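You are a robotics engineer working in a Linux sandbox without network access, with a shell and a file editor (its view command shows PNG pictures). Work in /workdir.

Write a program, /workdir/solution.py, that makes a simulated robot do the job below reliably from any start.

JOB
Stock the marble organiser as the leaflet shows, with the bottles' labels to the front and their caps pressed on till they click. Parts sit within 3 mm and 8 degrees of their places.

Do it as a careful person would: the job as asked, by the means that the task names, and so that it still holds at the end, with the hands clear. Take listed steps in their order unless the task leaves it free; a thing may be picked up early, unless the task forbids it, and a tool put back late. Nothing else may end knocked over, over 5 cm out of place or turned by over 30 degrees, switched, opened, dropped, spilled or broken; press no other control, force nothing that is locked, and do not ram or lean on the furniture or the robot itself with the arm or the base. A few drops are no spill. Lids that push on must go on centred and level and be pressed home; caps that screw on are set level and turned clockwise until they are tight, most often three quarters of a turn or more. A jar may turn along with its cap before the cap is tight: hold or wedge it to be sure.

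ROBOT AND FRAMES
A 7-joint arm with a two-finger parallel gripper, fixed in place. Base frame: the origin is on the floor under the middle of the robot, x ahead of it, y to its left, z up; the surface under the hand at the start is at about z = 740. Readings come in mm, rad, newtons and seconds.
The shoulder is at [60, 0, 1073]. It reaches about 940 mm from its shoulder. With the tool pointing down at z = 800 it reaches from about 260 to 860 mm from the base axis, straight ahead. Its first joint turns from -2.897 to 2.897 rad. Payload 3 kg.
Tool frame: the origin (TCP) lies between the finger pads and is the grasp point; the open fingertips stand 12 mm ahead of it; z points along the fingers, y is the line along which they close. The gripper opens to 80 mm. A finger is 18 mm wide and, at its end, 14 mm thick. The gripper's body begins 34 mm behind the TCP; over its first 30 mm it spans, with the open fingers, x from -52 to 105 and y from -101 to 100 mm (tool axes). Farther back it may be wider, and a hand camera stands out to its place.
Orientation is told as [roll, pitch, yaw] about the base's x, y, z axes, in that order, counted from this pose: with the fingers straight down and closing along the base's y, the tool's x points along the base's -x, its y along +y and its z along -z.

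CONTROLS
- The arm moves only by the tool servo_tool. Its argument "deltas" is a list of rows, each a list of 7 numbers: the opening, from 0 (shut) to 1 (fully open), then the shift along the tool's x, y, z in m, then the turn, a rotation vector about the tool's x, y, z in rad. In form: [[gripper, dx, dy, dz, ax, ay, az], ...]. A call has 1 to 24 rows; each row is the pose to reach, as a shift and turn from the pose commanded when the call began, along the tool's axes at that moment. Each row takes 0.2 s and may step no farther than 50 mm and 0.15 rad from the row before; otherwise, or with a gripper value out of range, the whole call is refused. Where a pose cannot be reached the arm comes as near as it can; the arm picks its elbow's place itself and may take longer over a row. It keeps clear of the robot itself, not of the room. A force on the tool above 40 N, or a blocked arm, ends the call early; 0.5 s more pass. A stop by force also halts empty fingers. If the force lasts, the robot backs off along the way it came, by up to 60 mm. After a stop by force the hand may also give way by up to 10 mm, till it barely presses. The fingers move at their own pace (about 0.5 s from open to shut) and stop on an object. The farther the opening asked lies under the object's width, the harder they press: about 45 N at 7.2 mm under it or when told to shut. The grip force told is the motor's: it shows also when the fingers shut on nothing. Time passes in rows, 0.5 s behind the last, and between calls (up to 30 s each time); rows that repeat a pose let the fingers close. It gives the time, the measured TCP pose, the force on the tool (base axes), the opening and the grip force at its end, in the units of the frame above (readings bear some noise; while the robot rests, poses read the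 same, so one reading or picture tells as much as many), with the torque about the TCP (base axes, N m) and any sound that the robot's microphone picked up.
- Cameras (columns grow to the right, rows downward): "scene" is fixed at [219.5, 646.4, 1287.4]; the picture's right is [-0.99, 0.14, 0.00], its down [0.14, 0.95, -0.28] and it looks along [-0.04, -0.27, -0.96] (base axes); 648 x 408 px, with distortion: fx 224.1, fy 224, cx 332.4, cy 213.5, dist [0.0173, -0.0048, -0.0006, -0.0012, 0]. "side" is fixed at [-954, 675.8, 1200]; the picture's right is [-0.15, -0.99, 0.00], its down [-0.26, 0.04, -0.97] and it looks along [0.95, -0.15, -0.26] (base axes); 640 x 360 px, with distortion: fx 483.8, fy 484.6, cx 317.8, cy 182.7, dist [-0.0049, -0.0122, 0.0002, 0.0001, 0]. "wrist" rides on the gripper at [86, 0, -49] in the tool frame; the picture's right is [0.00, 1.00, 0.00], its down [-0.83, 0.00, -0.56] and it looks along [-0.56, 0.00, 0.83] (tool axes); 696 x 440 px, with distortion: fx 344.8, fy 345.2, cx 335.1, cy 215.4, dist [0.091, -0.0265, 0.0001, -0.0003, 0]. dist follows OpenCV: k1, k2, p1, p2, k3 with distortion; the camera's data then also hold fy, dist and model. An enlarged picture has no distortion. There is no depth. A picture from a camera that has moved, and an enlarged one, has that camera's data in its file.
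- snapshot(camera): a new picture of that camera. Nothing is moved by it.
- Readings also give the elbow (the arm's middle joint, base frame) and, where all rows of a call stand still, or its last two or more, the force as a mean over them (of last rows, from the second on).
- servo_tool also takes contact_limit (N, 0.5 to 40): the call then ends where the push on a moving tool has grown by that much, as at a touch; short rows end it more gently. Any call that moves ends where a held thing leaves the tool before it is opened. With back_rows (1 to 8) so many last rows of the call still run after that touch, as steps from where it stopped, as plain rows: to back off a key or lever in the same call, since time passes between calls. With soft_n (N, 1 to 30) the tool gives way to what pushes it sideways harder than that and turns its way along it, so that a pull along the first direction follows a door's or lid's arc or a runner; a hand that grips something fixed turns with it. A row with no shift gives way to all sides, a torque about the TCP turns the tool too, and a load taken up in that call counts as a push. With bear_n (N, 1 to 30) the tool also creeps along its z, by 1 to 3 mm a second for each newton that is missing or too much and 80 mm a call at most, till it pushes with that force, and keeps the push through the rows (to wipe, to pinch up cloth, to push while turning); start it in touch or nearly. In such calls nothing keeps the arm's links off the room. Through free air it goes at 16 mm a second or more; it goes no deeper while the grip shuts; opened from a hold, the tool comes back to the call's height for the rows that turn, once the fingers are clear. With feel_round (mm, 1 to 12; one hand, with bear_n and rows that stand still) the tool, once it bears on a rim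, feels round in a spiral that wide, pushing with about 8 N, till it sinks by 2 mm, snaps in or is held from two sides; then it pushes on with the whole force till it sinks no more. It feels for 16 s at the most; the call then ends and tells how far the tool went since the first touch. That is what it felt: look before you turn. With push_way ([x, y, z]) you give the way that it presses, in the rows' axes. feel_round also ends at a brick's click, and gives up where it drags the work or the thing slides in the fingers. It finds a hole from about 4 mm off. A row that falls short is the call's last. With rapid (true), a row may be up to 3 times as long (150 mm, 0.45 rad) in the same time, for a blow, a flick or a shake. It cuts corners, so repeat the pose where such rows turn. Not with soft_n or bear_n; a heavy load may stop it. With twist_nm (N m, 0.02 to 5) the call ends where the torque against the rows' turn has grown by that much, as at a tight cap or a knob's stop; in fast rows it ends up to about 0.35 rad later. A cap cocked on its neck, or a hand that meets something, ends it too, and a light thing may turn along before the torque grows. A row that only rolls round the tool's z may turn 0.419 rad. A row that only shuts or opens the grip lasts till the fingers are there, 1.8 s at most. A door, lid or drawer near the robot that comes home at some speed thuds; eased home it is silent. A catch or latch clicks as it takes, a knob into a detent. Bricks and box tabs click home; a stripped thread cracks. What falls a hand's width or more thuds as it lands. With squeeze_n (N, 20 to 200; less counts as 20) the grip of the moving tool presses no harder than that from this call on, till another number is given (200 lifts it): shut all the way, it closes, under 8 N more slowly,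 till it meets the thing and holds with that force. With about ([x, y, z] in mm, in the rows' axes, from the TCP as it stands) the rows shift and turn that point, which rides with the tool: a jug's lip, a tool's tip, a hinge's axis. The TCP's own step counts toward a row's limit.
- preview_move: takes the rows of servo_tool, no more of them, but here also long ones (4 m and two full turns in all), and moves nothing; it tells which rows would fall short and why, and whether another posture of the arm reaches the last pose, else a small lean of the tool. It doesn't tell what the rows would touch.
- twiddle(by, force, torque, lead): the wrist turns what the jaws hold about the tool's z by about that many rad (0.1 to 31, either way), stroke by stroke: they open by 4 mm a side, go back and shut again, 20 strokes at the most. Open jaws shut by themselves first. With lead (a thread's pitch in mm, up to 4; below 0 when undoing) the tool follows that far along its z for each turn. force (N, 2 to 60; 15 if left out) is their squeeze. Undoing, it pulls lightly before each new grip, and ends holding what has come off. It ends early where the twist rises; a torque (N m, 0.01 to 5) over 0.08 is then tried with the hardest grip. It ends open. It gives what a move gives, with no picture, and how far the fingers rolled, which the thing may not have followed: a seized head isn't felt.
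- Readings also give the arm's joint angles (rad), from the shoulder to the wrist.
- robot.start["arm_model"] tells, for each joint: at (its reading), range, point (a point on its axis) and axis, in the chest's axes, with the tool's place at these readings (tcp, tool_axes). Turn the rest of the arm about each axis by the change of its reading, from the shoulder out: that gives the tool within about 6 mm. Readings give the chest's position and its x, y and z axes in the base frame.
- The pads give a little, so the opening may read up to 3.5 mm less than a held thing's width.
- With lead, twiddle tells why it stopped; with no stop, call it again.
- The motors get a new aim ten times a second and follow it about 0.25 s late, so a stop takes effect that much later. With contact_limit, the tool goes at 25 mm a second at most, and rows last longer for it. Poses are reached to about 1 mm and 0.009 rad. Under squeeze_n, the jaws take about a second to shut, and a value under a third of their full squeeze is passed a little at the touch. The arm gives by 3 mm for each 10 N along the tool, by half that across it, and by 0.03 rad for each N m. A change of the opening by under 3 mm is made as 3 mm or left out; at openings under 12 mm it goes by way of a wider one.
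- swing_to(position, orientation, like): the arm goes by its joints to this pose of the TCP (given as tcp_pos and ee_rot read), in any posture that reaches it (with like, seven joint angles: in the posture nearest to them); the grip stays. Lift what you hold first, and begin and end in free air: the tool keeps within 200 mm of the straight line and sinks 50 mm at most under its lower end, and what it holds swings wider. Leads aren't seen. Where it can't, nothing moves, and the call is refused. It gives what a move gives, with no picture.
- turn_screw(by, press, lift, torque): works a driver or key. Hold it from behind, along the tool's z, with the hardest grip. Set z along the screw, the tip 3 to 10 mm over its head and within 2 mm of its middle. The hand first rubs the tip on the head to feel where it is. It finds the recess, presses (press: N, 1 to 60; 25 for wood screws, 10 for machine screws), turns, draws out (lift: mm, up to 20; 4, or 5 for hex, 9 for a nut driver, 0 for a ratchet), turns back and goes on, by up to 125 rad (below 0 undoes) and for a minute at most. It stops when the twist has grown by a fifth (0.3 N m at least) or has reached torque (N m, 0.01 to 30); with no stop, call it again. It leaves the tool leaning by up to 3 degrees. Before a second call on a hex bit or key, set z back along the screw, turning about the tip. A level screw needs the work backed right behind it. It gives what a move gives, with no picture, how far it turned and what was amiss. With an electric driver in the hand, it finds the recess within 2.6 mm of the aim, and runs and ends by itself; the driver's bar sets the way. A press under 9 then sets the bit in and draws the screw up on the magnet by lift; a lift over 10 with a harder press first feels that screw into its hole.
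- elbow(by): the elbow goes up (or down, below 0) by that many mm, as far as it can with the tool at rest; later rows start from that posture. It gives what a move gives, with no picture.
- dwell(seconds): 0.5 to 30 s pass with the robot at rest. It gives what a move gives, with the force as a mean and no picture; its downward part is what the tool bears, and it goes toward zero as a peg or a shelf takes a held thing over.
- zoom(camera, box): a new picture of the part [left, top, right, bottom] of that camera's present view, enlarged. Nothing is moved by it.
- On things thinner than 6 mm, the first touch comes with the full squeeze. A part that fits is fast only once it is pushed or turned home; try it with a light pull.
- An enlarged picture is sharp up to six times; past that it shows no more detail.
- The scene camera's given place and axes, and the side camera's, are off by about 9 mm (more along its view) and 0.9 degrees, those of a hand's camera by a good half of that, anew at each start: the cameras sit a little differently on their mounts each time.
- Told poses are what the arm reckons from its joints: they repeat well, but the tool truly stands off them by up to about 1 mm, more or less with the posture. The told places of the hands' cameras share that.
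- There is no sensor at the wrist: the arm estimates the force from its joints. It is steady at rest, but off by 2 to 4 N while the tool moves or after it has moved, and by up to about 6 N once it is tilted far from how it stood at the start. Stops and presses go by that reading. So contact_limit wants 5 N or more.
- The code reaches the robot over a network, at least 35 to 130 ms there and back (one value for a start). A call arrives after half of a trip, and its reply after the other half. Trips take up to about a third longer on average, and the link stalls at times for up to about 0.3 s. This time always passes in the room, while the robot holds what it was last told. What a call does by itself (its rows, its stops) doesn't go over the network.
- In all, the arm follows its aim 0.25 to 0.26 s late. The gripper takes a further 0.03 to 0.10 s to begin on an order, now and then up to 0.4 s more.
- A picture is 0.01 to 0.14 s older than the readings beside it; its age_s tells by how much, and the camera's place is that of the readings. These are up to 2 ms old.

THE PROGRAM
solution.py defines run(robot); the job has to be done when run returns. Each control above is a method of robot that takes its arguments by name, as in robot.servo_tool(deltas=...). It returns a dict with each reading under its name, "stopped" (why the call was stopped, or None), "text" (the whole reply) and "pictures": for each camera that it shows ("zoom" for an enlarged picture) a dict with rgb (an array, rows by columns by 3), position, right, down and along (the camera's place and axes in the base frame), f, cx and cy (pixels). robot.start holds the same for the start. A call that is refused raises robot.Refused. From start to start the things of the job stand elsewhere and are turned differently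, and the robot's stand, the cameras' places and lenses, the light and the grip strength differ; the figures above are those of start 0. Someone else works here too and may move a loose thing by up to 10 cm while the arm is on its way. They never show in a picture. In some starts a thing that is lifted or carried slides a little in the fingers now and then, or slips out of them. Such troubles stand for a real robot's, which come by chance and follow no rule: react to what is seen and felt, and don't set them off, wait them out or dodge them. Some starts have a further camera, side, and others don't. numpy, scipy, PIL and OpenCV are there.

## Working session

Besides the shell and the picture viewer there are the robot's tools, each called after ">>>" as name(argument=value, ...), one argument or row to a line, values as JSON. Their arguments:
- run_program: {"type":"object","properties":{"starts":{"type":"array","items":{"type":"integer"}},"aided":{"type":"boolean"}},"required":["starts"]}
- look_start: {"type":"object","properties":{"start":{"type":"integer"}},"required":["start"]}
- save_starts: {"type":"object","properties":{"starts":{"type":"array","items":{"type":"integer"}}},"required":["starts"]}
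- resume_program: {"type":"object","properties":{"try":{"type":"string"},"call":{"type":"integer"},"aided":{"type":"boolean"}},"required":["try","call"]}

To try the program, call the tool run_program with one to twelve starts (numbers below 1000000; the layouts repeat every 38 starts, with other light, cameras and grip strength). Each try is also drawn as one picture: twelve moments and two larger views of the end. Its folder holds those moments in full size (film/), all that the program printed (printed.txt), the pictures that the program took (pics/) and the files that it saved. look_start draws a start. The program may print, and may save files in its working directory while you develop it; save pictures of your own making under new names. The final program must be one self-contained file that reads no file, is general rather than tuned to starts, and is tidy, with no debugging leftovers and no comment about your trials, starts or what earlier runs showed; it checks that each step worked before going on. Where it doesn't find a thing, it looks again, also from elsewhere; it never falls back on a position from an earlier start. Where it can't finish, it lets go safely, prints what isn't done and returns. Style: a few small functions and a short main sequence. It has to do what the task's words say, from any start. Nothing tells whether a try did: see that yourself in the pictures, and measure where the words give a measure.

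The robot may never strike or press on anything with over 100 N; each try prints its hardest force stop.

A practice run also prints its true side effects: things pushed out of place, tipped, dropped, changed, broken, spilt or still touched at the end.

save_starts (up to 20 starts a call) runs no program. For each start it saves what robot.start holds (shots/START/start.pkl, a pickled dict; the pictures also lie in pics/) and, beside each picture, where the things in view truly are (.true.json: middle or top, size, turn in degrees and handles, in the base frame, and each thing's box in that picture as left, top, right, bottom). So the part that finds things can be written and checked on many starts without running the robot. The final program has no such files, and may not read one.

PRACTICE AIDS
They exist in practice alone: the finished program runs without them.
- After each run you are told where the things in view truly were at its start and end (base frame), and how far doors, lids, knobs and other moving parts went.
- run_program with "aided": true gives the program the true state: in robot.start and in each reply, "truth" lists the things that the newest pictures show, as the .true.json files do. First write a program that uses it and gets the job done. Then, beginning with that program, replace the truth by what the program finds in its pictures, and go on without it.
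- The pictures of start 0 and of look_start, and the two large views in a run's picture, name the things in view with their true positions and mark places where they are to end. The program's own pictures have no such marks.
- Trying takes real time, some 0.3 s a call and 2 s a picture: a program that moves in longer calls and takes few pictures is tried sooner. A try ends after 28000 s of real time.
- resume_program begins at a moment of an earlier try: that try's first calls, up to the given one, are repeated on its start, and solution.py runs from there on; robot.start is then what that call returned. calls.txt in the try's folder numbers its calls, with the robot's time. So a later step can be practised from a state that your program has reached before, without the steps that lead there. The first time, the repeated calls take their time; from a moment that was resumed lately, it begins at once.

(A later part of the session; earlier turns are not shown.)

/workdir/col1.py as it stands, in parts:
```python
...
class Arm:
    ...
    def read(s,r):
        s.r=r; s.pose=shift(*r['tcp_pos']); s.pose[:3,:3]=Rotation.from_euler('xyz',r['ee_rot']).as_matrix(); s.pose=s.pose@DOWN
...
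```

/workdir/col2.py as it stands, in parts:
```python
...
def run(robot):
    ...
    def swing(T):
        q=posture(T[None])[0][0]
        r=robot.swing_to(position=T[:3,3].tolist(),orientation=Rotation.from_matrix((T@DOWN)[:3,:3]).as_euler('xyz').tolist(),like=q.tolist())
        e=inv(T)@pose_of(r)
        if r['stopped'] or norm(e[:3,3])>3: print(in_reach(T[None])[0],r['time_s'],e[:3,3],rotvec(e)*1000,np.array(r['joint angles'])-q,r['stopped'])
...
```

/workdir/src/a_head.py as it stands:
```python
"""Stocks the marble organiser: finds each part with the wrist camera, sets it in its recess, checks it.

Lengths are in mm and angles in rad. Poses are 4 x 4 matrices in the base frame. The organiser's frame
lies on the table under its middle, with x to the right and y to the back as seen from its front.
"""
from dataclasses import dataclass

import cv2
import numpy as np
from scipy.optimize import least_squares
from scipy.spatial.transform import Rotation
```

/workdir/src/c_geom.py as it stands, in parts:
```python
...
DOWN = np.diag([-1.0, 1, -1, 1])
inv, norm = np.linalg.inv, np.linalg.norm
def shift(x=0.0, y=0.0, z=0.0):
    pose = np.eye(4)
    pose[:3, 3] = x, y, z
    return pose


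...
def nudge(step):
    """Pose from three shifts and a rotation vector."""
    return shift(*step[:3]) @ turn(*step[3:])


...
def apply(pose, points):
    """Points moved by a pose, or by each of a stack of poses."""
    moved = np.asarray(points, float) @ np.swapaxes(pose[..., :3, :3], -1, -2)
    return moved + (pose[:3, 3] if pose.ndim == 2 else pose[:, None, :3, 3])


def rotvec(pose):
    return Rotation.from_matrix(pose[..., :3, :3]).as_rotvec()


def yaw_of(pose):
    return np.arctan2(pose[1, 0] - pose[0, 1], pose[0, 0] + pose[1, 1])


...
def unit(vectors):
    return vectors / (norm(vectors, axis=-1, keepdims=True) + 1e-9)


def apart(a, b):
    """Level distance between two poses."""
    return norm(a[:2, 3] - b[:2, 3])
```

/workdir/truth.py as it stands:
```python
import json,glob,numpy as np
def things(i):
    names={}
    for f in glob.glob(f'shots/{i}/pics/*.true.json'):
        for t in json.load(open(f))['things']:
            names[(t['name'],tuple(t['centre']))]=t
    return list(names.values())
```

>>> run_program(
  starts=[0,4,11,15,17,22,26,35],
)

```text
start 0: the program ran to its end; ended at 67 s after 34 calls; force stops 0; side effects: none; picture: runs/013_start0/film.png
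truly, at the start (base frame, mm): small shampoo bottle middle [126.0, 600.0, 774.0], turned 4.0 degrees; small conditioner bottle middle [279.0, 635.0, 774.0], turned 46.0 degrees; small bath gel bottle middle [-3.0, 734.0, 774.0], turned -69.0 degrees; small lotion bottle middle [188.0, 574.0, 774.0], turned 47.0 degrees; dental kit carton middle [322.0, 770.0, 757.0], turned 124.0 degrees; comb carton middle [155.0, 757.0, 760.0], turned 173.0 degrees; shower cap carton middle [589.0, 159.0, 766.0], turned 153.0 degrees; sewing kit carton middle [472.0, 97.0, 762.0], turned -146.0 degrees; smoked glass middle [688.0, 339.0, 779.0], turned 2.0 degrees; smoked glass middle [468.0, 232.0, 779.0], turned 44.0 degrees; cotton pad jar middle [393.0, 120.0, 762.0], turned 134.0 degrees; bamboo lid middle [760.0, 253.0, 752.0], turned -92.0 degrees; bath salts jar middle [650.0, 22.0, 767.0], turned 122.0 degrees; cork stopper middle [564.0, 447.0, 750.0], turned -139.0 degrees; welcome card middle [633.0, 103.0, 772.0], turned 45.0 degrees; black bottle cap middle [-8.0, 625.0, 748.0], turned -57.0 degrees
truly, at the end (base frame, mm): small shampoo bottle middle [126.0, 600.0, 774.0], turned 4.0 degrees; small conditioner bottle middle [279.0, 635.0, 774.0], turned 46.0 degrees; small bath gel bottle middle [-3.0, 734.0, 774.0], turned -69.0 degrees; small lotion bottle middle [188.0, 574.0, 774.0], turned 47.0 degrees; dental kit carton middle [322.0, 770.0, 757.0], turned 124.0 degrees; comb carton middle [155.0, 757.0, 760.0], turned 173.0 degrees; shower cap carton middle [589.0, 159.0, 766.0], turned 153.0 degrees; sewing kit carton middle [472.0, 97.0, 762.0], turned -146.0 degrees; smoked glass middle [688.0, 339.0, 779.0], turned 2.0 degrees; smoked glass middle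 [468.0, 232.0, 779.0], turned 44.0 degrees; cotton pad jar middle [393.0, 120.0, 762.0], turned 134.0 degrees; bamboo lid middle [760.0, 253.0, 752.0], turned -92.0 degrees; bath salts jar middle [650.0, 22.0, 767.0], turned 122.0 degrees; cork stopper middle [564.0, 447.0, 750.0], turned -139.0 degrees; welcome card middle [633.0, 103.0, 772.0], turned 45.0 degrees; black bottle cap middle [-8.0, 625.0, 748.0], turned -57.0 degrees

start 4: the program ran to its end; ended at 65 s after 34 calls; force stops 0; side effects: none; picture: runs/013_start4/film.png
truly, at the start (base frame, mm): small shampoo bottle middle [178.0, 425.0, 774.0], turned 0.0 degrees; small conditioner bottle middle [277.0, 623.0, 774.0], turned -109.0 degrees; small bath gel bottle middle [47.0, 682.0, 774.0], turned -35.0 degrees; small lotion bottle middle [92.0, 632.0, 774.0], turned -14.0 degrees; dental kit carton middle [172.0, 651.0, 757.0], turned 131.0 degrees; comb carton middle [358.0, 820.0, 760.0], turned -120.0 degrees; shower cap carton middle [735.0, 364.0, 766.0], turned 151.0 degrees; sewing kit carton middle [598.0, 212.0, 762.0], turned 26.0 degrees; smoked glass middle [485.0, 178.0, 779.0], turned 139.0 degrees; smoked glass middle [822.0, 313.0, 779.0], turned 148.0 degrees; cotton pad jar middle [595.0, 437.0, 762.0], turned -44.0 degrees; bamboo lid middle [746.0, 191.0, 752.0], turned -155.0 degrees; bath salts jar middle [657.0, 320.0, 767.0], turned -145.0 degrees; cork stopper middle [614.0, 115.0, 750.0], turned 82.0 degrees; welcome card middle [704.0, 103.0, 772.0], turned 45.0 degrees; black bottle cap middle [0.0, 588.0, 748.0], turned -23.0 degrees
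truly, at the end (base frame, mm): small shampoo bottle middle [178.0, 425.0, 774.0], turned 0.0 degrees; small conditioner bottle middle [277.0, 623.0, 774.0], turned -109.0 degrees; small bath gel bottle middle [47.0, 682.0, 774.0], turned -35.0 degrees; small lotion bottle middle [92.0, 632.0, 774.0], turned -14.0 degrees; dental kit carton middle [172.0, 651.0, 757.0], turned 131.0 degrees; comb carton middle [358.0, 820.0, 760.0], turned -120.0 degrees; shower cap carton middle [735.0, 364.0, 766.0], turned 151.0 degrees; sewing kit carton middle [598.0, 212.0, 762.0], turned 26.0 degrees; smoked glass middle [485.0, 178.0, 779.0], turned 139.0 degrees; smoked glass middle [822.0, 313.0, 779.0], turned 148.0 degrees; cotton pad jar middle [595.0, 437.0, 762.0], turned -44.0 degrees; bamboo lid middle [746.0, 191.0, 752.0], turned -155.0 degrees; bath salts jar middle [657.0, 320.0, 767.0], turned -145.0 degrees; cork stopper middle [614.0, 115.0, 750.0], turned 82.0 degrees; welcome card middle [704.0, 103.0, 772.0], turned 45.0 degrees; black bottle cap middle [0.0, 588.0, 748.0], turned -23.0 degrees

start 11: the program ran to its end; ended at 55 s after 34 calls; force stops 0; side effects: none; picture: runs/013_start11/film.png
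truly, at the start (base frame, mm): small shampoo bottle middle [361.0, 569.0, 774.0], turned -50.0 degrees; small conditioner bottle middle [398.0, 512.0, 774.0], turned -137.0 degrees; small bath gel bottle middle [497.0, 622.0, 774.0], turned -85.0 degrees; small lotion bottle middle [425.0, 698.0, 774.0], turned -33.0 degrees; dental kit carton middle [608.0, 439.0, 757.0], turned 95.0 degrees; comb carton middle [603.0, 692.0, 760.0], turned -52.0 degrees; shower cap carton middle [584.0, 171.0, 766.0], turned 158.0 degrees; sewing kit carton middle [524.0, -71.0, 762.0], turned 24.0 degrees; smoked glass middle [501.0, 40.0, 779.0], turned 108.0 degrees; smoked glass middle [590.0, 251.0, 779.0], turned 158.0 degrees; cotton pad jar middle [273.0, 118.0, 762.0], turned 41.0 degrees; bamboo lid middle [302.0, -48.0, 752.0], turned 67.0 degrees; bath salts jar middle [724.0, -63.0, 767.0], turned -161.0 degrees; cork stopper middle [656.0, -85.0, 750.0], turned -173.0 degrees; welcome card middle [420.0, -125.0, 772.0], turned 0.0 degrees; black bottle cap middle [438.0, 770.0, 748.0], turned -117.0 degrees
truly, at the end (base frame, mm): small shampoo bottle middle [361.0, 569.0, 774.0], turned -50.0 degrees; small conditioner bottle middle [398.0, 512.0, 774.0], turned -137.0 degrees; small bath gel bottle middle [497.0, 622.0, 774.0], turned -85.0 degrees; small lotion bottle middle [425.0, 698.0, 774.0], turned -33.0 degrees; dental kit carton middle [608.0, 439.0, 757.0], turned 95.0 degrees; comb carton middle [603.0, 692.0, 760.0], turned -52.0 degrees; shower cap carton middle [584.0, 171.0, 766.0], turned 158.0 degrees; sewing kit carton middle [524.0, -71.0, 762.0], turned 24.0 degrees; smoked glass middle [501.0, 40.0, 779.0], turned 108.0 degrees; smoked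 glass middle [590.0, 251.0, 779.0], turned 158.0 degrees; cotton pad jar middle [273.0, 118.0, 762.0], turned 41.0 degrees; bamboo lid middle [302.0, -48.0, 752.0], turned 67.0 degrees; bath salts jar middle [724.0, -63.0, 767.0], turned -161.0 degrees; cork stopper middle [656.0, -85.0, 750.0], turned -173.0 degrees; welcome card middle [420.0, -125.0, 772.0], turned 0.0 degrees; black bottle cap middle [438.0, 770.0, 748.0], turned -117.0 degrees

start 15: the program ran to its end; ended at 66 s after 34 calls; force stops 0; side effects: none; picture: runs/013_start15/film.png
truly, at the start (base frame, mm): small shampoo bottle middle [509.0, 314.0, 774.0], turned -54.0 degrees; small conditioner bottle middle [508.0, 261.0, 774.0], turned -14.0 degrees; small bath gel bottle middle [552.0, 430.0, 774.0], turned 9.0 degrees; small lotion bottle middle [611.0, 384.0, 774.0], turned -61.0 degrees; dental kit carton middle [850.0, 373.0, 757.0], turned 93.0 degrees; comb carton middle [649.0, 262.0, 760.0], turned -25.0 degrees; shower cap carton middle [611.0, -486.0, 766.0], turned -166.0 degrees; sewing kit carton middle [490.0, -405.0, 762.0], turned -63.0 degrees; smoked glass middle [855.0, -260.0, 779.0], turned 77.0 degrees; smoked glass middle [752.0, -235.0, 779.0], turned -55.0 degrees; cotton pad jar middle [423.0, -7.0, 762.0], turned -20.0 degrees; bamboo lid middle [438.0, -246.0, 752.0], turned 2.0 degrees; bath salts jar middle [584.0, -314.0, 767.0], turned 50.0 degrees; cork stopper middle [621.0, -224.0, 750.0], turned 135.0 degrees; welcome card middle [570.0, -425.0, 772.0], turned 0.0 degrees; black bottle cap middle [416.0, 397.0, 748.0], turned -110.0 degrees
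truly, at the end (base frame, mm): small shampoo bottle middle [509.0, 314.0, 774.0], turned -54.0 degrees; small conditioner bottle middle [508.0, 261.0, 774.0], turned -14.0 degrees; small bath gel bottle middle [552.0, 430.0, 774.0], turned 9.0 degrees; small lotion bottle middle [611.0, 384.0, 774.0], turned -61.0 degrees; dental kit carton middle [850.0, 373.0, 757.0], turned 93.0 degrees; comb carton middle [649.0, 262.0, 760.0], turned -25.0 degrees; shower cap carton middle [611.0, -486.0, 766.0], turned -166.0 degrees; sewing kit carton middle [490.0, -405.0, 762.0], turned -63.0 degrees; smoked glass middle [855.0, -260.0, 779.0], turned 77.0 degrees; smoked glass middle [752.0, -235.0, 779.0], turned -55.0 degrees; cotton pad jar middle [423.0, -7.0, 762.0], turned -20.0 degrees; bamboo lid middle [438.0, -246.0, 752.0], turned 2.0 degrees; bath salts jar middle [584.0, -314.0, 767.0], turned 50.0 degrees; cork stopper middle [621.0, -224.0, 750.0], turned 135.0 degrees; welcome card middle [570.0, -425.0, 772.0], turned 0.0 degrees; black bottle cap middle [416.0, 397.0, 748.0], turned -110.0 degrees

start 17: the program ran to its end; ended at 64 s after 34 calls; force stops 0; side effects: none; picture: runs/013_start17/film.png
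truly, at the start (base frame, mm): small shampoo bottle middle [309.0, 625.0, 774.0], turned -134.0 degrees; small conditioner bottle middle [286.0, 513.0, 774.0], turned -145.0 degrees; small bath gel bottle middle [100.0, 654.0, 774.0], turned -36.0 degrees; small lotion bottle middle [204.0, 669.0, 774.0], turned 12.0 degrees; dental kit carton middle [215.0, 813.0, 757.0], turned -123.0 degrees; comb carton middle [453.0, 793.0, 760.0], turned 128.0 degrees; shower cap carton middle [697.0, 188.0, 766.0], turned 149.0 degrees; sewing kit carton middle [629.0, 75.0, 762.0], turned 47.0 degrees; smoked glass middle [653.0, 393.0, 779.0], turned -33.0 degrees; smoked glass middle [912.0, 209.0, 779.0], turned -131.0 degrees; cotton pad jar middle [827.0, 136.0, 762.0], turned -140.0 degrees; bamboo lid middle [568.0, 169.0, 752.0], turned 116.0 degrees; bath salts jar middle [762.0, -16.0, 767.0], turned 97.0 degrees; cork stopper middle [644.0, -5.0, 750.0], turned 44.0 degrees; welcome card middle [739.0, 67.0, 772.0], turned 45.0 degrees; black bottle cap middle [37.0, 610.0, 748.0], turned -75.0 degrees
truly, at the end (base frame, mm): small shampoo bottle middle [309.0, 625.0, 774.0], turned -134.0 degrees; small conditioner bottle middle [286.0, 513.0, 774.0], turned -145.0 degrees; small bath gel bottle middle [100.0, 654.0, 774.0], turned -36.0 degrees; small lotion bottle middle [204.0, 669.0, 774.0], turned 12.0 degrees; dental kit carton middle [215.0, 813.0, 757.0], turned -123.0 degrees; comb carton middle [453.0, 793.0, 760.0], turned 128.0 degrees; shower cap carton middle [697.0, 188.0, 766.0], turned 149.0 degrees; sewing kit carton middle [629.0, 75.0, 762.0], turned 47.0 degrees; smoked glass middle [653.0, 393.0, 779.0], turned -33.0 degrees; smoked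 glass middle [912.0, 209.0, 779.0], turned -131.0 degrees; cotton pad jar middle [827.0, 136.0, 762.0], turned -140.0 degrees; bamboo lid middle [568.0, 169.0, 752.0], turned 116.0 degrees; bath salts jar middle [762.0, -16.0, 767.0], turned 97.0 degrees; cork stopper middle [644.0, -5.0, 750.0], turned 44.0 degrees; welcome card middle [739.0, 67.0, 772.0], turned 45.0 degrees; black bottle cap middle [37.0, 610.0, 748.0], turned -75.0 degrees

start 22: the program ran to its end; ended at 64 s after 34 calls; force stops 0; side effects: none; picture: runs/013_start22/film.png
truly, at the start (base frame, mm): small shampoo bottle middle [238.0, 411.0, 774.0], turned -8.0 degrees; small conditioner bottle middle [279.0, 491.0, 774.0], turned -73.0 degrees; small bath gel bottle middle [114.0, 545.0, 774.0], turned -45.0 degrees; small lotion bottle middle [205.0, 497.0, 774.0], turned 19.0 degrees; dental kit carton middle [349.0, 658.0, 757.0], turned -125.0 degrees; comb carton middle [168.0, 708.0, 760.0], turned 78.0 degrees; shower cap carton middle [307.0, 213.0, 766.0], turned 32.0 degrees; sewing kit carton middle [846.0, 245.0, 762.0], turned 62.0 degrees; smoked glass middle [619.0, -30.0, 779.0], turned -144.0 degrees; smoked glass middle [607.0, 121.0, 779.0], turned -177.0 degrees; cotton pad jar middle [546.0, 460.0, 762.0], turned -31.0 degrees; bamboo lid middle [406.0, 104.0, 752.0], turned 117.0 degrees; bath salts jar middle [854.0, 52.0, 767.0], turned 33.0 degrees; cork stopper middle [807.0, -24.0, 750.0], turned 150.0 degrees; welcome card middle [739.0, -4.0, 772.0], turned 45.0 degrees; black bottle cap middle [53.0, 574.0, 748.0], turned -25.0 degrees
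truly, at the end (base frame, mm): small shampoo bottle middle [238.0, 411.0, 774.0], turned -8.0 degrees; small conditioner bottle middle [279.0, 491.0, 774.0], turned -73.0 degrees; small bath gel bottle middle [114.0, 545.0, 774.0], turned -45.0 degrees; small lotion bottle middle [205.0, 497.0, 774.0], turned 19.0 degrees; dental kit carton middle [349.0, 658.0, 757.0], turned -125.0 degrees; comb carton middle [168.0, 708.0, 760.0], turned 78.0 degrees; shower cap carton middle [307.0, 213.0, 766.0], turned 32.0 degrees; sewing kit carton middle [846.0, 245.0, 762.0], turned 62.0 degrees; smoked glass middle [619.0, -30.0, 779.0], turned -144.0 degrees; smoked glass middle [607.0, 121.0, 779.0], turned -177.0 degrees; cotton pad jar middle [546.0, 460.0, 762.0], turned -31.0 degrees; bamboo lid middle [406.0, 104.0, 752.0], turned 117.0 degrees; bath salts jar middle [854.0, 52.0, 767.0], turned 33.0 degrees; cork stopper middle [807.0, -24.0, 750.0], turned 150.0 degrees; welcome card middle [739.0, -4.0, 772.0], turned 45.0 degrees; black bottle cap middle [53.0, 574.0, 748.0], turned -25.0 degrees

start 26: the program ran to its end; ended at 65 s after 34 calls; force stops 0; side effects: none; picture: runs/013_start26/film.png
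truly, at the start (base frame, mm): small shampoo bottle middle [123.0, 615.0, 774.0], turned 15.0 degrees; small conditioner bottle middle [228.0, 634.0, 774.0], turned -98.0 degrees; small bath gel bottle middle [0.0, 730.0, 774.0], turned -72.0 degrees; small lotion bottle middle [110.0, 683.0, 774.0], turned 27.0 degrees; dental kit carton middle [142.0, 812.0, 757.0], turned -21.0 degrees; comb carton middle [460.0, 575.0, 760.0], turned 151.0 degrees; shower cap carton middle [575.0, 137.0, 766.0], turned 109.0 degrees; sewing kit carton middle [311.0, 289.0, 762.0], turned 173.0 degrees; smoked glass middle [805.0, 198.0, 779.0], turned 116.0 degrees; smoked glass middle [483.0, 211.0, 779.0], turned 132.0 degrees; cotton pad jar middle [529.0, 75.0, 762.0], turned -54.0 degrees; bamboo lid middle [764.0, 95.0, 752.0], turned -113.0 degrees; bath salts jar middle [789.0, 480.0, 767.0], turned -5.0 degrees; cork stopper middle [577.0, 284.0, 750.0], turned 50.0 degrees; welcome card middle [668.0, 138.0, 772.0], turned 45.0 degrees; black bottle cap middle [-21.0, 655.0, 748.0], turned -21.0 degrees
truly, at the end (base frame, mm): small shampoo bottle middle [123.0, 615.0, 774.0], turned 15.0 degrees; small conditioner bottle middle [228.0, 634.0, 774.0], turned -98.0 degrees; small bath gel bottle middle [0.0, 730.0, 774.0], turned -72.0 degrees; small lotion bottle middle [110.0, 683.0, 774.0], turned 27.0 degrees; dental kit carton middle [142.0, 812.0, 757.0], turned -21.0 degrees; comb carton middle [460.0, 575.0, 760.0], turned 151.0 degrees; shower cap carton middle [575.0, 137.0, 766.0], turned 109.0 degrees; sewing kit carton middle [311.0, 289.0, 762.0], turned 173.0 degrees; smoked glass middle [805.0, 198.0, 779.0], turned 116.0 degrees; smoked glass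 middle [483.0, 211.0, 779.0], turned 132.0 degrees; cotton pad jar middle [529.0, 75.0, 762.0], turned -54.0 degrees; bamboo lid middle [764.0, 95.0, 752.0], turned -113.0 degrees; bath salts jar middle [789.0, 480.0, 767.0], turned -5.0 degrees; cork stopper middle [577.0, 284.0, 750.0], turned 50.0 degrees; welcome card middle [668.0, 138.0, 772.0], turned 45.0 degrees; black bottle cap middle [-21.0, 655.0, 748.0], turned -21.0 degrees

start 35: the program ran to its end; ended at 67 s after 34 calls; force stops 0; side effects: none; picture: runs/013_start35/film.png
truly, at the start (base frame, mm): small shampoo bottle middle [463.0, 298.0, 774.0], turned -62.0 degrees; small conditioner bottle middle [630.0, 284.0, 774.0], turned -160.0 degrees; small bath gel bottle middle [585.0, 451.0, 774.0], turned -136.0 degrees; small lotion bottle middle [672.0, 355.0, 774.0], turned -14.0 degrees; dental kit carton middle [837.0, 394.0, 757.0], turned 167.0 degrees; comb carton middle [741.0, 266.0, 760.0], turned 105.0 degrees; shower cap carton middle [542.0, -232.0, 766.0], turned -20.0 degrees; sewing kit carton middle [633.0, -307.0, 762.0], turned -78.0 degrees; smoked glass middle [514.0, -494.0, 779.0], turned -16.0 degrees; smoked glass middle [796.0, -130.0, 779.0], turned -13.0 degrees; cotton pad jar middle [821.0, -465.0, 762.0], turned 152.0 degrees; bamboo lid middle [733.0, -297.0, 752.0], turned -4.0 degrees; bath salts jar middle [517.0, -327.0, 767.0], turned -180.0 degrees; cork stopper middle [460.0, -58.0, 750.0], turned -52.0 degrees; welcome card middle [620.0, -425.0, 772.0], turned 0.0 degrees; black bottle cap middle [508.0, 412.0, 748.0], turned -89.0 degrees
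truly, at the end (base frame, mm): small shampoo bottle middle [463.0, 298.0, 774.0], turned -62.0 degrees; small conditioner bottle middle [630.0, 284.0, 774.0], turned -160.0 degrees; small bath gel bottle middle [585.0, 451.0, 774.0], turned -136.0 degrees; small lotion bottle middle [672.0, 355.0, 774.0], turned -14.0 degrees; dental kit carton middle [837.0, 394.0, 757.0], turned 167.0 degrees; comb carton middle [741.0, 266.0, 760.0], turned 105.0 degrees; shower cap carton middle [542.0, -232.0, 766.0], turned -20.0 degrees; sewing kit carton middle [633.0, -307.0, 762.0], turned -78.0 degrees; smoked glass middle [514.0, -494.0, 779.0], turned -16.0 degrees; smoked glass middle [796.0, -130.0, 779.0], turned -13.0 degrees; cotton pad jar middle [821.0, -465.0, 762.0], turned 152.0 degrees; bamboo lid middle [733.0, -297.0, 752.0], turned -4.0 degrees; bath salts jar middle [517.0, -327.0, 767.0], turned -180.0 degrees; cork stopper middle [460.0, -58.0, 750.0], turned -52.0 degrees; welcome card middle [620.0, -425.0, 772.0], turned 0.0 degrees; black bottle cap middle [508.0, 412.0, 748.0], turned -89.0 degrees
```

```bash
cd /workdir && cat > src/b_data.py <<'EOF'


# ---------------------------------------------------------------- the things

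TABLE = 740.0
SLAB, FLOOR = 16.0, 6.0


def drum(width, low, high, top_width=None):
    """A round block: its lower and its upper ring of corners."""
    angles = np.linspace(0, 2 * np.pi, 32, endpoint=False)
    return np.array([np.c_[np.cos(angles) * w / 2, np.sin(angles) * w / 2, 0 * angles + z]
                     for w, z in ((width, low), (top_width or width, high))])


def box(length, width, low, high):
    corners = np.array([[1, -1], [1, 1], [-1, 1], [-1, -1]]) * [length / 2, width / 2]
    return np.array([np.c_[corners, [z] * 4] for z in (low, high)])


@dataclass(eq=False)
class Thing:
    """Convex blocks from the bottom up, in a frame at the middle of the foot."""
    name: str
    colour: str
    blocks: list
    pose: np.ndarray = None

    @property
    def round(self):
        return self.blocks[0].shape[1] > 4

    @property
    def size(self):
        return np.ptp(np.vstack([b.reshape(-1, 3) for b in self.blocks]), axis=0)


BOTTLE = [drum(28, 0, 51), drum(28, 51, 57, 15), drum(14, 57, 67)]
STOCK = [
    ('shampoo bottle', 'green', BOTTLE, (-140, 72)),
    ('conditioner bottle', 'blue', BOTTLE, (-92, 72)),
    ('bath gel bottle', 'yellow', BOTTLE, (-44, 72)),
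    ('lotion bottle', 'pink', BOTTLE, (4, 72)),
    ('cap', 'black', [drum(21.5, 0, 15.5)], 'shampoo bottle'),
    ('cap', 'black', [drum(21.5, 0, 15.5)], 'conditioner bottle'),
    ('cap', 'black', [drum(21.5, 0, 15.5)], 'bath gel bottle'),
    ('cap', 'black', [drum(21.5, 0, 15.5)], 'lotion bottle'),
    ('glass', 'smoke', [drum(54, 0, 78)], (62, 66)),
    ('glass', 'smoke', [drum(54, 0, 78)], (132, 66)),
    ('dental kit', 'black', [box(150, 20, 0, 34)], (-76, 16)),
    ('comb', 'purple', [box(150, 14, 0, 40)], (-76, -26)),
    ('shower cap', 'brown', [box(52, 18, 0, 52)], (-122, -70)),
    ('sewing kit', 'teal', [box(64, 18, 0, 44)], (-38, -70)),
    ('card', 'white', [box(64, 3, 0, 56)], (98, 4)),
    ('cotton pad jar', 'navy', [drum(50, 0, 44)], (54, -56)),
    ('bath salts jar', 'orange', [drum(42, 0, 54)], (130, -60)),
    ('bamboo lid', 'wood', [drum(50, 7, 11), drum(15, 11, 24.5)], 'cotton pad jar'),
    ('cork', 'wood', [drum(41, 11, 20.5)], 'bath salts jar')]


def organiser_rims():
    """The edges on top of the slab: its own and those of the recesses, each 2.4 mm wider than its part."""
    rims = [box(344, 212, SLAB, SLAB)]
    for _, _, blocks, place in STOCK:
        if isinstance(place, tuple):
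            length, width = np.ptp(blocks[0][0], axis=0)[:2] + 2.4
            rim = drum(width, SLAB, SLAB) if len(blocks[0][0]) > 4 else box(length, width, SLAB, SLAB)
            rims.append(rim + [*place, 0])
    return rims
EOF
cat > src/d_see.py <<'EOF'


# ---------------------------------------------------------------- pictures

def sample(image, pixels, how=cv2.INTER_LINEAR):
    """Values of an image at a two-dimensional array of pixel places; zero outside it."""
    return cv2.remap(image, pixels.astype(np.float32), None, how)


class View:
    """A picture with the place of its camera and the things of the hand that show in it."""

    def __init__(self, picture, fingers=()):
        self.told = shift(*picture['position'])
        self.told[:3, :3] = Rotation.from_matrix(np.c_[picture['right'], picture['down'], picture['along']]).as_matrix()
        self.pose = self.told
        self.focal, self.middle = [picture['f'], picture.get('fy', picture['f'])], [picture['cx'], picture['cy']]
        self.lens = picture.get('dist', [0] * 5)
        self.image = np.float32(picture['rgb'])
        self.free = np.zeros(self.image.shape[:2], np.uint8)
        self.free[2:-2, 2:-2] = 1
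        for block in fingers:
            self.paint(self.free, block, 0)

    def project(self, points):
        local = (points - self.pose[:3, 3]) @ self.pose[:3, :3]
        flat = local[..., :2] / np.maximum(local[..., 2:], 1)
        x, y = np.clip(flat[..., 0], -1.3, 1.3), np.clip(flat[..., 1], -1, 1)
        r2, (k1, k2, p1, p2) = x * x + y * y, self.lens[:4]
        radial = r2 * (k1 + k2 * r2) + 2 * (p1 * y + p2 * x)
        return (flat + np.stack([x * radial + p2 * r2, y * radial + p1 * r2], -1)) * self.focal + self.middle

    def paint(self, mask, corners, value):
        corners = corners.reshape(-1, 3)
        if ((corners - self.pose[:3, 3]) @ self.pose[:3, 2]).max() > 1:
            hull = cv2.convexHull(np.int32(np.clip(self.project(corners), -30000, 30000).round()))
            cv2.fillConvexPoly(mask, hull, value)

    def open_to(self, thing, others):
        """Mask of the picture where nothing is known to stand in front of a thing."""
        mask = self.free.copy()
        for other in others:
            if other is not thing and hides(other, thing, self.pose):
                for block in other.blocks:
                    self.paint(mask, apply(other.pose, block), 0)
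        return mask


def hides(other, thing, camera):
    if other.pose is None or other.name == 'organiser':
        return False
    if thing.name == 'organiser' or other.pose[2, 3] > thing.pose[2, 3] + 25:
        return True
    return apart(other.pose, camera) < apart(thing.pose, camera) and thing.pose[2, 3] < other.pose[2, 3] + 25


def block_edges(block, eye, step):
    """Points along the edges of a convex block that show from eye, and the edges' directions."""
    low, high = block
    after = np.roll(block, -1, 1)
    facing = (np.cross(after[0] - low, high - low) * (eye - low)).sum(1) > 0
    top, side = facing | (eye[2] > high[0, 2]), facing != np.roll(facing, 1)
    starts, ends = np.r_[high[top], low[facing], low[side]], np.r_[after[1][top], after[0][facing], high[side]]
    counts = np.ceil(norm(ends - starts, axis=1) / step).astype(int)
    edge = np.repeat(np.arange(len(counts)), counts)
    share = (np.arange(len(edge)) - (np.cumsum(counts) - counts)[edge] + 0.5) / counts[edge]
    return starts[edge] + share[:, None] * (ends - starts)[edge], unit(ends - starts)[edge]


def outline(view, thing, others):
    """The edge points of a thing (in its own frame) that a view shows, and their normals in the picture."""
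    mask, eye, found = view.open_to(thing, others), apply(inv(thing.pose), view.pose[:3, 3]), []
    for block in thing.blocks[::-1]:
        points, ways = block_edges(block, eye, max(2.5, thing.size[0] / 60))
        at = view.project(apply(thing.pose, points))
        normals = unit(view.project(apply(thing.pose, points + 0.1 * ways)) - at)[:, ::-1] * [1, -1]
        across = at[:, None] + normals[:, None] * np.array([-3, 0, 3])[:, None]
        keep = sample(mask, across, cv2.INTER_NEAREST).all(1)
        found.append((points[keep], normals[keep]))
        view.paint(mask, apply(thing.pose, block), 0)
    return [np.vstack(column) for column in zip(*found)]


def contrast(view, at, normals, offsets):
    """How sharply the colour changes at these offsets along each normal."""
    line = at[:, None] + np.r_[offsets[:3] - 1.5, offsets, offsets[-3:] + 1.5][:, None] * normals[:, None]
    colours = sum(sample(view.image, line + k * normals[:, None, ::-1] * [1, -1]) for k in (-1, 0, 1)) / 3
    change = colours[:, 4:] - colours[:, :-4]
    return np.sqrt((change ** 2).mean(2) + 3 * change.var(2))[:, 1:-1]


def pixels_after(step, thing, sights):
    """Where the edge points fall once the thing (step[:6]) and the camera on its mount (step[6:]) are moved."""
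    pose = thing.pose @ nudge(step[:6])
    return np.vstack([view.project(apply(view.pose @ inv(view.pose @ nudge(step[6:])) @ pose, points))
                      for view, points, _ in sights])


def search_step(strength, slopes, spread):
    """The step within about this spread that lays the most edge points on strong edges."""
    rows, middle = np.arange(len(slopes)), strength.shape[1] // 2
    best, random = np.zeros(len(spread)), np.random.default_rng(0)
    for scale in (1, 0.35, 0.12):
        steps = best + np.r_[[0 * best], random.uniform(-scale, scale, (1500, len(spread)))] * spread
        near = gaussian_filter1d(strength / (strength + 15), max(1, scale * middle / 10), axis=1)
        hits = np.clip(2 * steps @ slopes.T + middle + 0.5, 0, 2 * middle).astype(int)
        best = steps[near[rows, hits].sum(1).argmax()]
    return best


def settle_step(strength, slopes, spread, offsets):
    """The small step that pulls the edge points onto the edges next to them."""
    step = np.zeros(len(spread))
    for width in (2, 1.5, 1.2, 1, 1, 1):
        miss = offsets - (slopes @ step)[:, None]
        pull = (strength / (strength.max(1, keepdims=True) + 1e-3)) ** 4 * np.exp(-0.5 * (miss / width) ** 2) + 1e-6
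        target = (pull * offsets).sum(1) / pull.sum(1)
        weight = pull.max(1) * strength.max(1) ** 2 / (strength.max(1) ** 2 + 100)
        step = np.linalg.solve((slopes.T * weight) @ slopes + np.diag(4 / spread ** 2), slopes.T @ (weight * target))
    return step


def align(thing, views, others, spread, search=True):
    """Moves a thing so that its edges lie on those in the views; returns the share of them that do.

    spread tells how far each of the six terms of its pose may be off; six more free the camera's mount.
    """
    spread = np.r_[spread, np.zeros(12 - len(spread))]
    terms = np.flatnonzero(spread)
    for coarse in [True] * search + [False] * 2:
        sights = [(view, *outline(view, thing, others)) for view in views]
        sights = [sight for sight in sights if len(sight[1]) > 8]
        if not sights:
            return 0.0
        at, normals = pixels_after(np.zeros(12), thing, sights), np.vstack([sight[2] for sight in sights])
        slopes = np.array([((pixels_after(np.eye(12)[k] * 1e-4, thing, sights) - at) * normals).sum(1) * 1e4
                           for k in terms]).T
        width = int(np.clip(np.percentile(abs(slopes) @ spread[terms], 80), 4, 70)) if coarse else 3
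        offsets = np.arange(-width, width + 0.1, 0.5)
        strength = np.vstack([contrast(view, view.project(apply(thing.pose, points)), normal, offsets)
                              for view, points, normal in sights])
        step = np.zeros(12)
        step[terms] = (search_step(strength, slopes, spread[terms]) if coarse
                       else settle_step(strength, slopes, spread[terms], offsets))
        thing.pose = thing.pose @ nudge(step[:6])
        for view in views:
            view.pose = view.pose @ nudge(step[6:])
    peak = strength[:, 4:9].max(1)
    return np.mean((peak > 6) & (peak > 0.8 * strength.max(1)))
EOF
sed -i 's/^from scipy.optimize import least_squares/from scipy.ndimage import gaussian_filter1d/' src/a_head.py
cat > dev.py <<'EOF'
import glob,pickle,time,sys
exec(''.join(open(f).read() for f in sorted(glob.glob('src/*.py')) if f[4] in PARTS_) if (PARTS_:='abcde') else '')
from truth import things
np.set_printoptions(precision=2,suppress=True,linewidth=170)
def pose_of(r):
    p=shift(*r['tcp_pos']); p[:3,:3]=Rotation.from_euler('xyz',r['ee_rot']).as_matrix(); return p@DOWN
def fingers_at(tool,gap):
    out=[]
    for s in (-1,1):
        out+=[apply(tool,box(21,17,-10,13.5)+[0,s*(gap/2+7),0]),apply(tool,box(24,30,-36,-6)+[0,s*(gap/2+13.5),0])]
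    return out
def load(d):
    O,pics,start=pickle.load(open(d+'/log.pkl','rb'))
    cam=inv(pose_of(start))@View(start['pictures']['wrist']).told
    return O,[View(p,fingers_at(View(p).told@inv(cam),80)) for p in pics],start,cam
def draw(view,things,scale=1):
    im=cv2.resize(np.uint8(view.image[:,:,::-1]),None,fx=scale,fy=scale,interpolation=cv2.INTER_CUBIC); im[cv2.resize(view.free,None,fx=scale,fy=scale,interpolation=0)==0]//=2
    for t in things:
        if t.pose is None: continue
        p,n=outline(view,t,things)
        for q in view.project(apply(t.pose,p)): cv2.circle(im,tuple(np.int32(((q+.5)*scale-.5).round())),0 if scale<2 else 1,(0,0,255),-1)
    return im
def sheet(ims,cols,scale=1,out='v/a.png'):
    ims=list(ims)+[ims[0]*0]*(-len(ims)%cols)
    cv2.imwrite(out,cv2.resize(np.vstack([np.hstack(ims[k:k+cols]) for k in range(0,len(ims),cols)]),None,fx=scale,fy=scale,interpolation=cv2.INTER_AREA))
EOF
cat > t1.py <<'EOF'
exec(open('dev.py').read())
for d in sorted(glob.glob('runs/013_*')):
    O,V,start,cam=load(d); t=time.time()
    org=Thing('organiser','white',organiser_rims(),O.copy())
    s0=align(org,[V[0]],[],[25,25,0,0,0,.06])
    s1=align(org,[V[0],V[6],V[5],V[7]],[],[6,6,0,0,0,.02,6,6,6,.015,.015,.015])
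    for k in range(3): s2=align(org,V,[],[5,5,0,0,0,.02,6,6,6,.015,.015,.015],search=k==0)
    m=inv(V[0].told)@V[0].pose
    print(d,round(s0,2),round(s1,2),round(s2,2),org.pose[:2,3],np.degrees(yaw_of(org.pose)).round(2),m[:3,3],rotvec(m)*1000,round(time.time()-t,1))
    R=[]
    for v in V[12:]:
        o=Thing('organiser','white',org.blocks,org.pose.copy()); s=align(o,[v],[],[2,2,2,0,0,.01],False); e=inv(org.pose)@o.pose; R.append(e[:3,3])
    print('    ',*R)
    pickle.dump((org.pose,m),open(d+'/cal.pkl','wb'))
sheet([draw(v,[org]) for v in V],4,.66)
EOF
python3 t1.py
```

```text
runs/013_start0 1.0 1.0 0.86 [341.77 410.45] -45.07 [2.   4.94 0.03] [-0.9   3.61 16.13] 1.9
     [-0.67 -0.29  0.6 ] [-0.04 -0.26  0.33] [0.21 0.03 0.36] [-0.05 -0.09  0.33]
runs/013_start11 0.59 1.0 0.71 [428.51 301.3 ] -89.27 [ -0.84   6.84 -10.26] [  0.03  -4.   -22.21] 1.9
     [-0.79  0.06 -0.12] [ 0.67  0.67 -1.29] [-0.34 -0.35 -1.06] [-0.1   0.23  0.05]
runs/013_start15 1.0 1.0 0.78 [581.29  -1.79] -90.05 [7.61 8.15 3.62] [ 6.8   3.6  19.96] 1.9
     [-0.18 -0.23  0.21] [-0.02 -0.39  0.47] [ 0.31 -0.01  0.37] [ 0.17 -0.32 -0.21]
runs/013_start17 1.0 1.0 0.96 [446.4  375.45] -44.99 [ 0.44 -4.32 -3.28] [-12.5    1.58 -12.99] 1.9
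     [-0.14 -0.09  0.2 ] [-0.03  0.41 -0.31] [-0.25  0.11 -0.06] [ 0.09 -0.33 -0.35]
runs/013_start22 0.67 1.0 0.71 [444.6  305.46] -44.99 [ 0.34 -0.84 10.91] [14.62 -5.8  10.74] 1.9
     [-0.78  0.36  0.84] [ 0.25 -0.43  0.55] [0.69 0.05 1.09] [-0.05 -0.12  0.15]
runs/013_start26 0.77 1.0 0.77 [373.22 446.88] -44.75 [-5.13 -3.76  6.84] [  2.73   4.4  -10.55] 2.0
     [-0.15  0.16  0.72] [ 0.05 -0.69  0.63] [ 0.6  -0.19  0.72] [-0.07  0.05  0.23]
runs/013_start35 0.93 1.0 0.83 [628.31   0.49] -90.07 [-0.12  3.75 -4.66] [-4.87  6.34  2.7 ] 1.9
     [-0.27 -0.08  0.12] [ 0.09  0.33 -0.25] [-0.21  0.   -0.54] [-0.04 -0.36 -0.15]
runs/013_start4 0.78 1.0 0.83 [408.36 411.1 ] -45.01 [10.7   0.27 13.4 ] [  5.   -14.63  -9.1 ] 1.9
     [-0.61 -0.27  0.43] [-0.19 -0.07  0.18] [0.46 0.16 0.56] [0.17 0.44 0.57]
```

View /workdir/v/a.png

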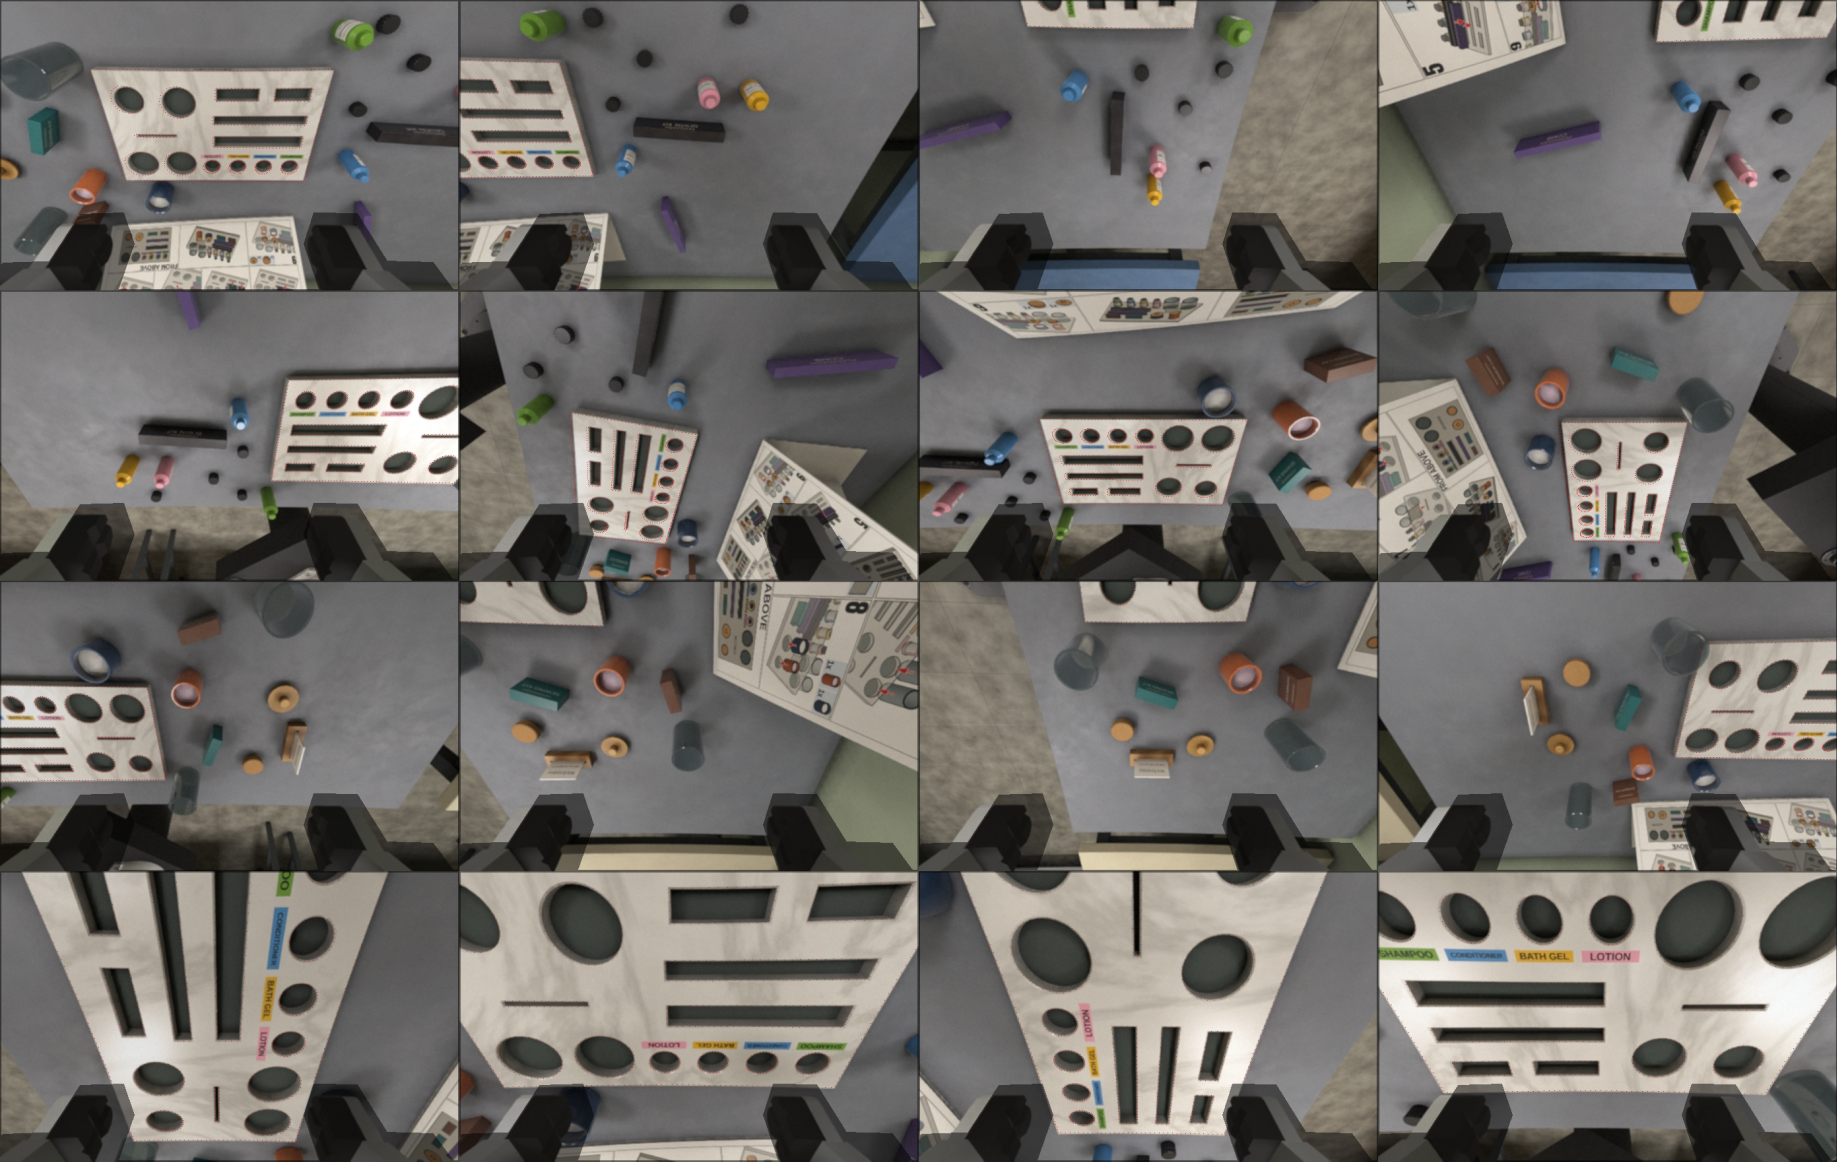

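```bash
cd /workdir && python3 - <<'EOF'
s=open('src/d_see.py').read()
a=s.index('def settle_step'); 
s=s[:a]+'''def settle_step(strength, slopes, spread, offsets):
    """The small step that pulls the edge points onto the edges next to them."""
    rows, step = np.arange(len(slopes)), np.zeros(len(spread))
    before, after = np.roll(strength, 1, 1), np.roll(strength, -1, 1)
    peaks = np.where((strength > before) & (strength >= after), strength ** 2 / (strength ** 2 + 200), 0)
    peaks[:, [0, -1]] = 0
    peaks *= strength / (strength.max(1, keepdims=True) + 1e-3)
    places = offsets + 0.25 * (after - before) / np.maximum(2 * strength - before - after, 1e-3)
    for width in np.geomspace(offsets[-1] * 0.7, 0.8, 8):
        pull = peaks / (1 + ((places - (slopes @ step)[:, None]) / width) ** 2) ** 2
        nearest = pull.argmax(1)
        weighted = slopes.T * pull[rows, nearest]
        step = np.linalg.solve(weighted @ slopes + np.diag(4 / spread ** 2), weighted @ places[rows, nearest])
    return step


def align(thing, views, others, spread, widths=(0, 4, 3)):
    """Moves a thing so that its edges lie on those in the views; returns the share of them that do.

    spread tells how far each of the six terms of its pose may be off; six more free the camera's mount.
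    widths tells how many pixels far each pass looks; at 0 it searches the whole spread.
    """
    spread = np.r_[spread, np.zeros(12 - len(spread))]
    terms = np.flatnonzero(spread)
    for width in widths:
        sights = [(view, *outline(view, thing, others)) for view in views]
        sights = [sight for sight in sights if len(sight[1]) > 8]
        if not sights:
            return 0.0
        at, normals = pixels_after(np.zeros(12), thing, sights), np.vstack([sight[2] for sight in sights])
        slopes = np.array([((pixels_after(np.eye(12)[k] * 1e-4, thing, sights) - at) * normals).sum(1) * 1e4
                           for k in terms]).T
        far = width or int(np.clip(np.percentile(abs(slopes) @ spread[terms], 80), 4, 70))
        offsets = np.arange(-far, far + 0.1, 0.5)
        strength = np.vstack([contrast(view, view.project(apply(thing.pose, points)), normal, offsets)
                              for view, points, normal in sights])
        step = np.zeros(12)
        step[terms] = (settle_step(strength, slopes, spread[terms], offsets) if width
                       else search_step(strength, slopes, spread[terms]))
        thing.pose = thing.pose @ nudge(step[:6])
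        for view in views:
            view.pose = view.pose @ nudge(step[6:])
    peak = strength[:, abs(offsets) <= 1].max(1)
    return np.mean((peak > 6) & (peak > 0.9 * strength.max(1)))
'''
s=s.replace("""    line = at[:, None] + np.r_[offsets[:3] - 1.5, offsets, offsets[-3:] + 1.5][:, None] * normals[:, None]""","""    line = at[:, None] + np.r_[offsets[:2] - 1, offsets, offsets[-2:] + 1][:, None] * normals[:, None]""").replace("3 * change.var(2))[:, 1:-1]","3 * change.var(2))")
open('src/d_see.py','w').write(s)
EOF
cat > t1.py <<'EOF'
exec(open('dev.py').read())
for d in sorted(glob.glob('runs/013_*')):
  for gamma in (1,2.2):
    O,V,start,cam=load(d); t=time.time()
    org=Thing('organiser','white',organiser_rims(),O.copy())
    s0=align(org,[V[0]],[],[25,25,0,0,0,.06],(0,0,4))
    s1=align(org,V[:12],[],[8,8,0,0,0,.02,6,6,6,.015,.015,.015],(12,8,4))
    for v in V[12:]: v.pose=v.told@inv(V[0].told)@V[0].pose
    for v in V: v.image=(v.image/255)**gamma*255
    s2=align(org,V,[],[5,5,0,0,0,.02,6,6,6,.015,.015,.015],(8,4,3,3))
    m=inv(V[0].told)@V[0].pose
    R=[]
    for v in V[12:]:
        o=Thing('organiser','white',org.blocks,org.pose.copy()); s=align(o,[v],[],[2,2,2,0,0,.01],(3,3)); e=inv(org.pose)@o.pose; R.append(e[:3,3])
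    print(d[9:],round(s0,2),round(s1,2),round(s2,2),org.pose[:2,3],np.degrees(yaw_of(org.pose)).round(2),m[:3,3],rotvec(m)*1000,round(time.time()-t,1),'res',np.mean(R,0),np.std(R,0))
    if gamma==1: pickle.dump((org.pose,m),open(d+'/cal.pkl','wb'))
EOF
python3 t1.py
```

```text
start0 1.0 0.99 0.94 [342.01 410.49] -44.95 [ 0.82  2.8  -0.83] [-0.58  3.09  7.79] 1.0 res [-0.24 -0.27  0.62] [0.54 0.24 0.69]
start0 1.0 0.99 0.96 [341.77 410.36] -44.96 [ 0.84  2.67 -0.76] [-0.85  3.07  8.09] 0.9 res [-0.22 -0.28  0.49] [0.37 0.09 0.27]
start11 0.57 0.98 0.96 [428.58 301.64] -89.97 [-1.32  1.56 -4.72] [-9.56  0.58 -4.52] 0.9 res [ 0.27 -0.11  0.29] [0.15 0.09 0.43]
start11 0.57 0.98 0.95 [428.46 301.54] -89.96 [-1.37  1.59 -4.75] [-9.4   0.6  -4.75] 1.0 res [ 0.32 -0.09  0.15] [0.11 0.06 0.48]
start15 0.99 0.99 0.97 [581.53  -1.79] -90.01 [3.62 4.18 1.62] [3.36 2.82 9.26] 0.9 res [ 0.   -0.29  0.56] [0.33 0.25 0.17]
start15 0.99 0.99 0.96 [581.31  -1.84] -90.03 [3.64 4.43 1.36] [3.93 2.67 9.33] 0.9 res [ 0.06 -0.39  0.23] [0.16 0.16 0.42]
start17 0.97 0.99 0.97 [446.39 375.5 ] -44.98 [-0.1  -2.2  -1.76] [-6.86  1.81 -7.52] 0.9 res [-0.09  0.    0.37] [0.21 0.15 0.22]
start17 0.97 0.99 0.97 [446.34 375.36] -44.99 [-0.25 -2.1  -1.91] [-6.6   2.09 -7.49] 0.9 res [-0.1  -0.07  0.02] [0.17 0.1  0.47]
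start22 0.6 0.99 0.94 [444.67 305.47] -45.0 [-0.25  0.01  4.78] [ 8.58 -2.12  4.68] 0.9 res [-0.04  0.11  0.62] [0.69 0.23 0.79]
start22 0.6 0.99 0.93 [444.6  305.38] -45.0 [-0.19  0.06  4.9 ] [ 8.69 -2.27  4.85] 1.0 res [-0.04 -0.04  0.42] [0.46 0.18 0.41]
start26 0.71 0.99 0.97 [373.16 447.01] -44.94 [-1.91 -0.39  3.12] [ 7.41  0.54 -2.15] 1.0 res [ 0.14 -0.    0.64] [0.35 0.35 0.13]
start26 0.71 0.99 0.96 [373.13 446.89] -44.94 [-2.04 -0.19  3.08] [ 7.85  0.69 -2.35] 1.0 res [ 0.17 -0.11  0.2 ] [0.21 0.13 0.25]
start35 0.83 0.99 0.96 [628.38   0.39] -90.0 [ 0.12  1.29 -2.26] [-4.97  3.46  0.43] 0.9 res [-0.26 -0.08  0.19] [0.24 0.15 0.28]
start35 0.83 0.99 0.98 [628.24   0.39] -90.0 [-0.02  1.58 -2.69] [-4.44  3.72  0.64] 0.9 res [-0.21 -0.05  0.17] [0.17 0.04 0.29]
start4 0.69 0.99 0.95 [408.25 411.12] -44.98 [5.23 0.3  6.97] [ 3.67 -6.5  -4.51] 0.9 res [-0.06  0.11  0.24] [0.31 0.06 0.09]
start4 0.69 0.99 0.98 [408.16 410.89] -44.99 [5.2  0.31 6.46] [ 3.56 -6.45 -4.29] 1.0 res [0.09 0.27 0.24] [0.44 0.2  0.3 ]
```

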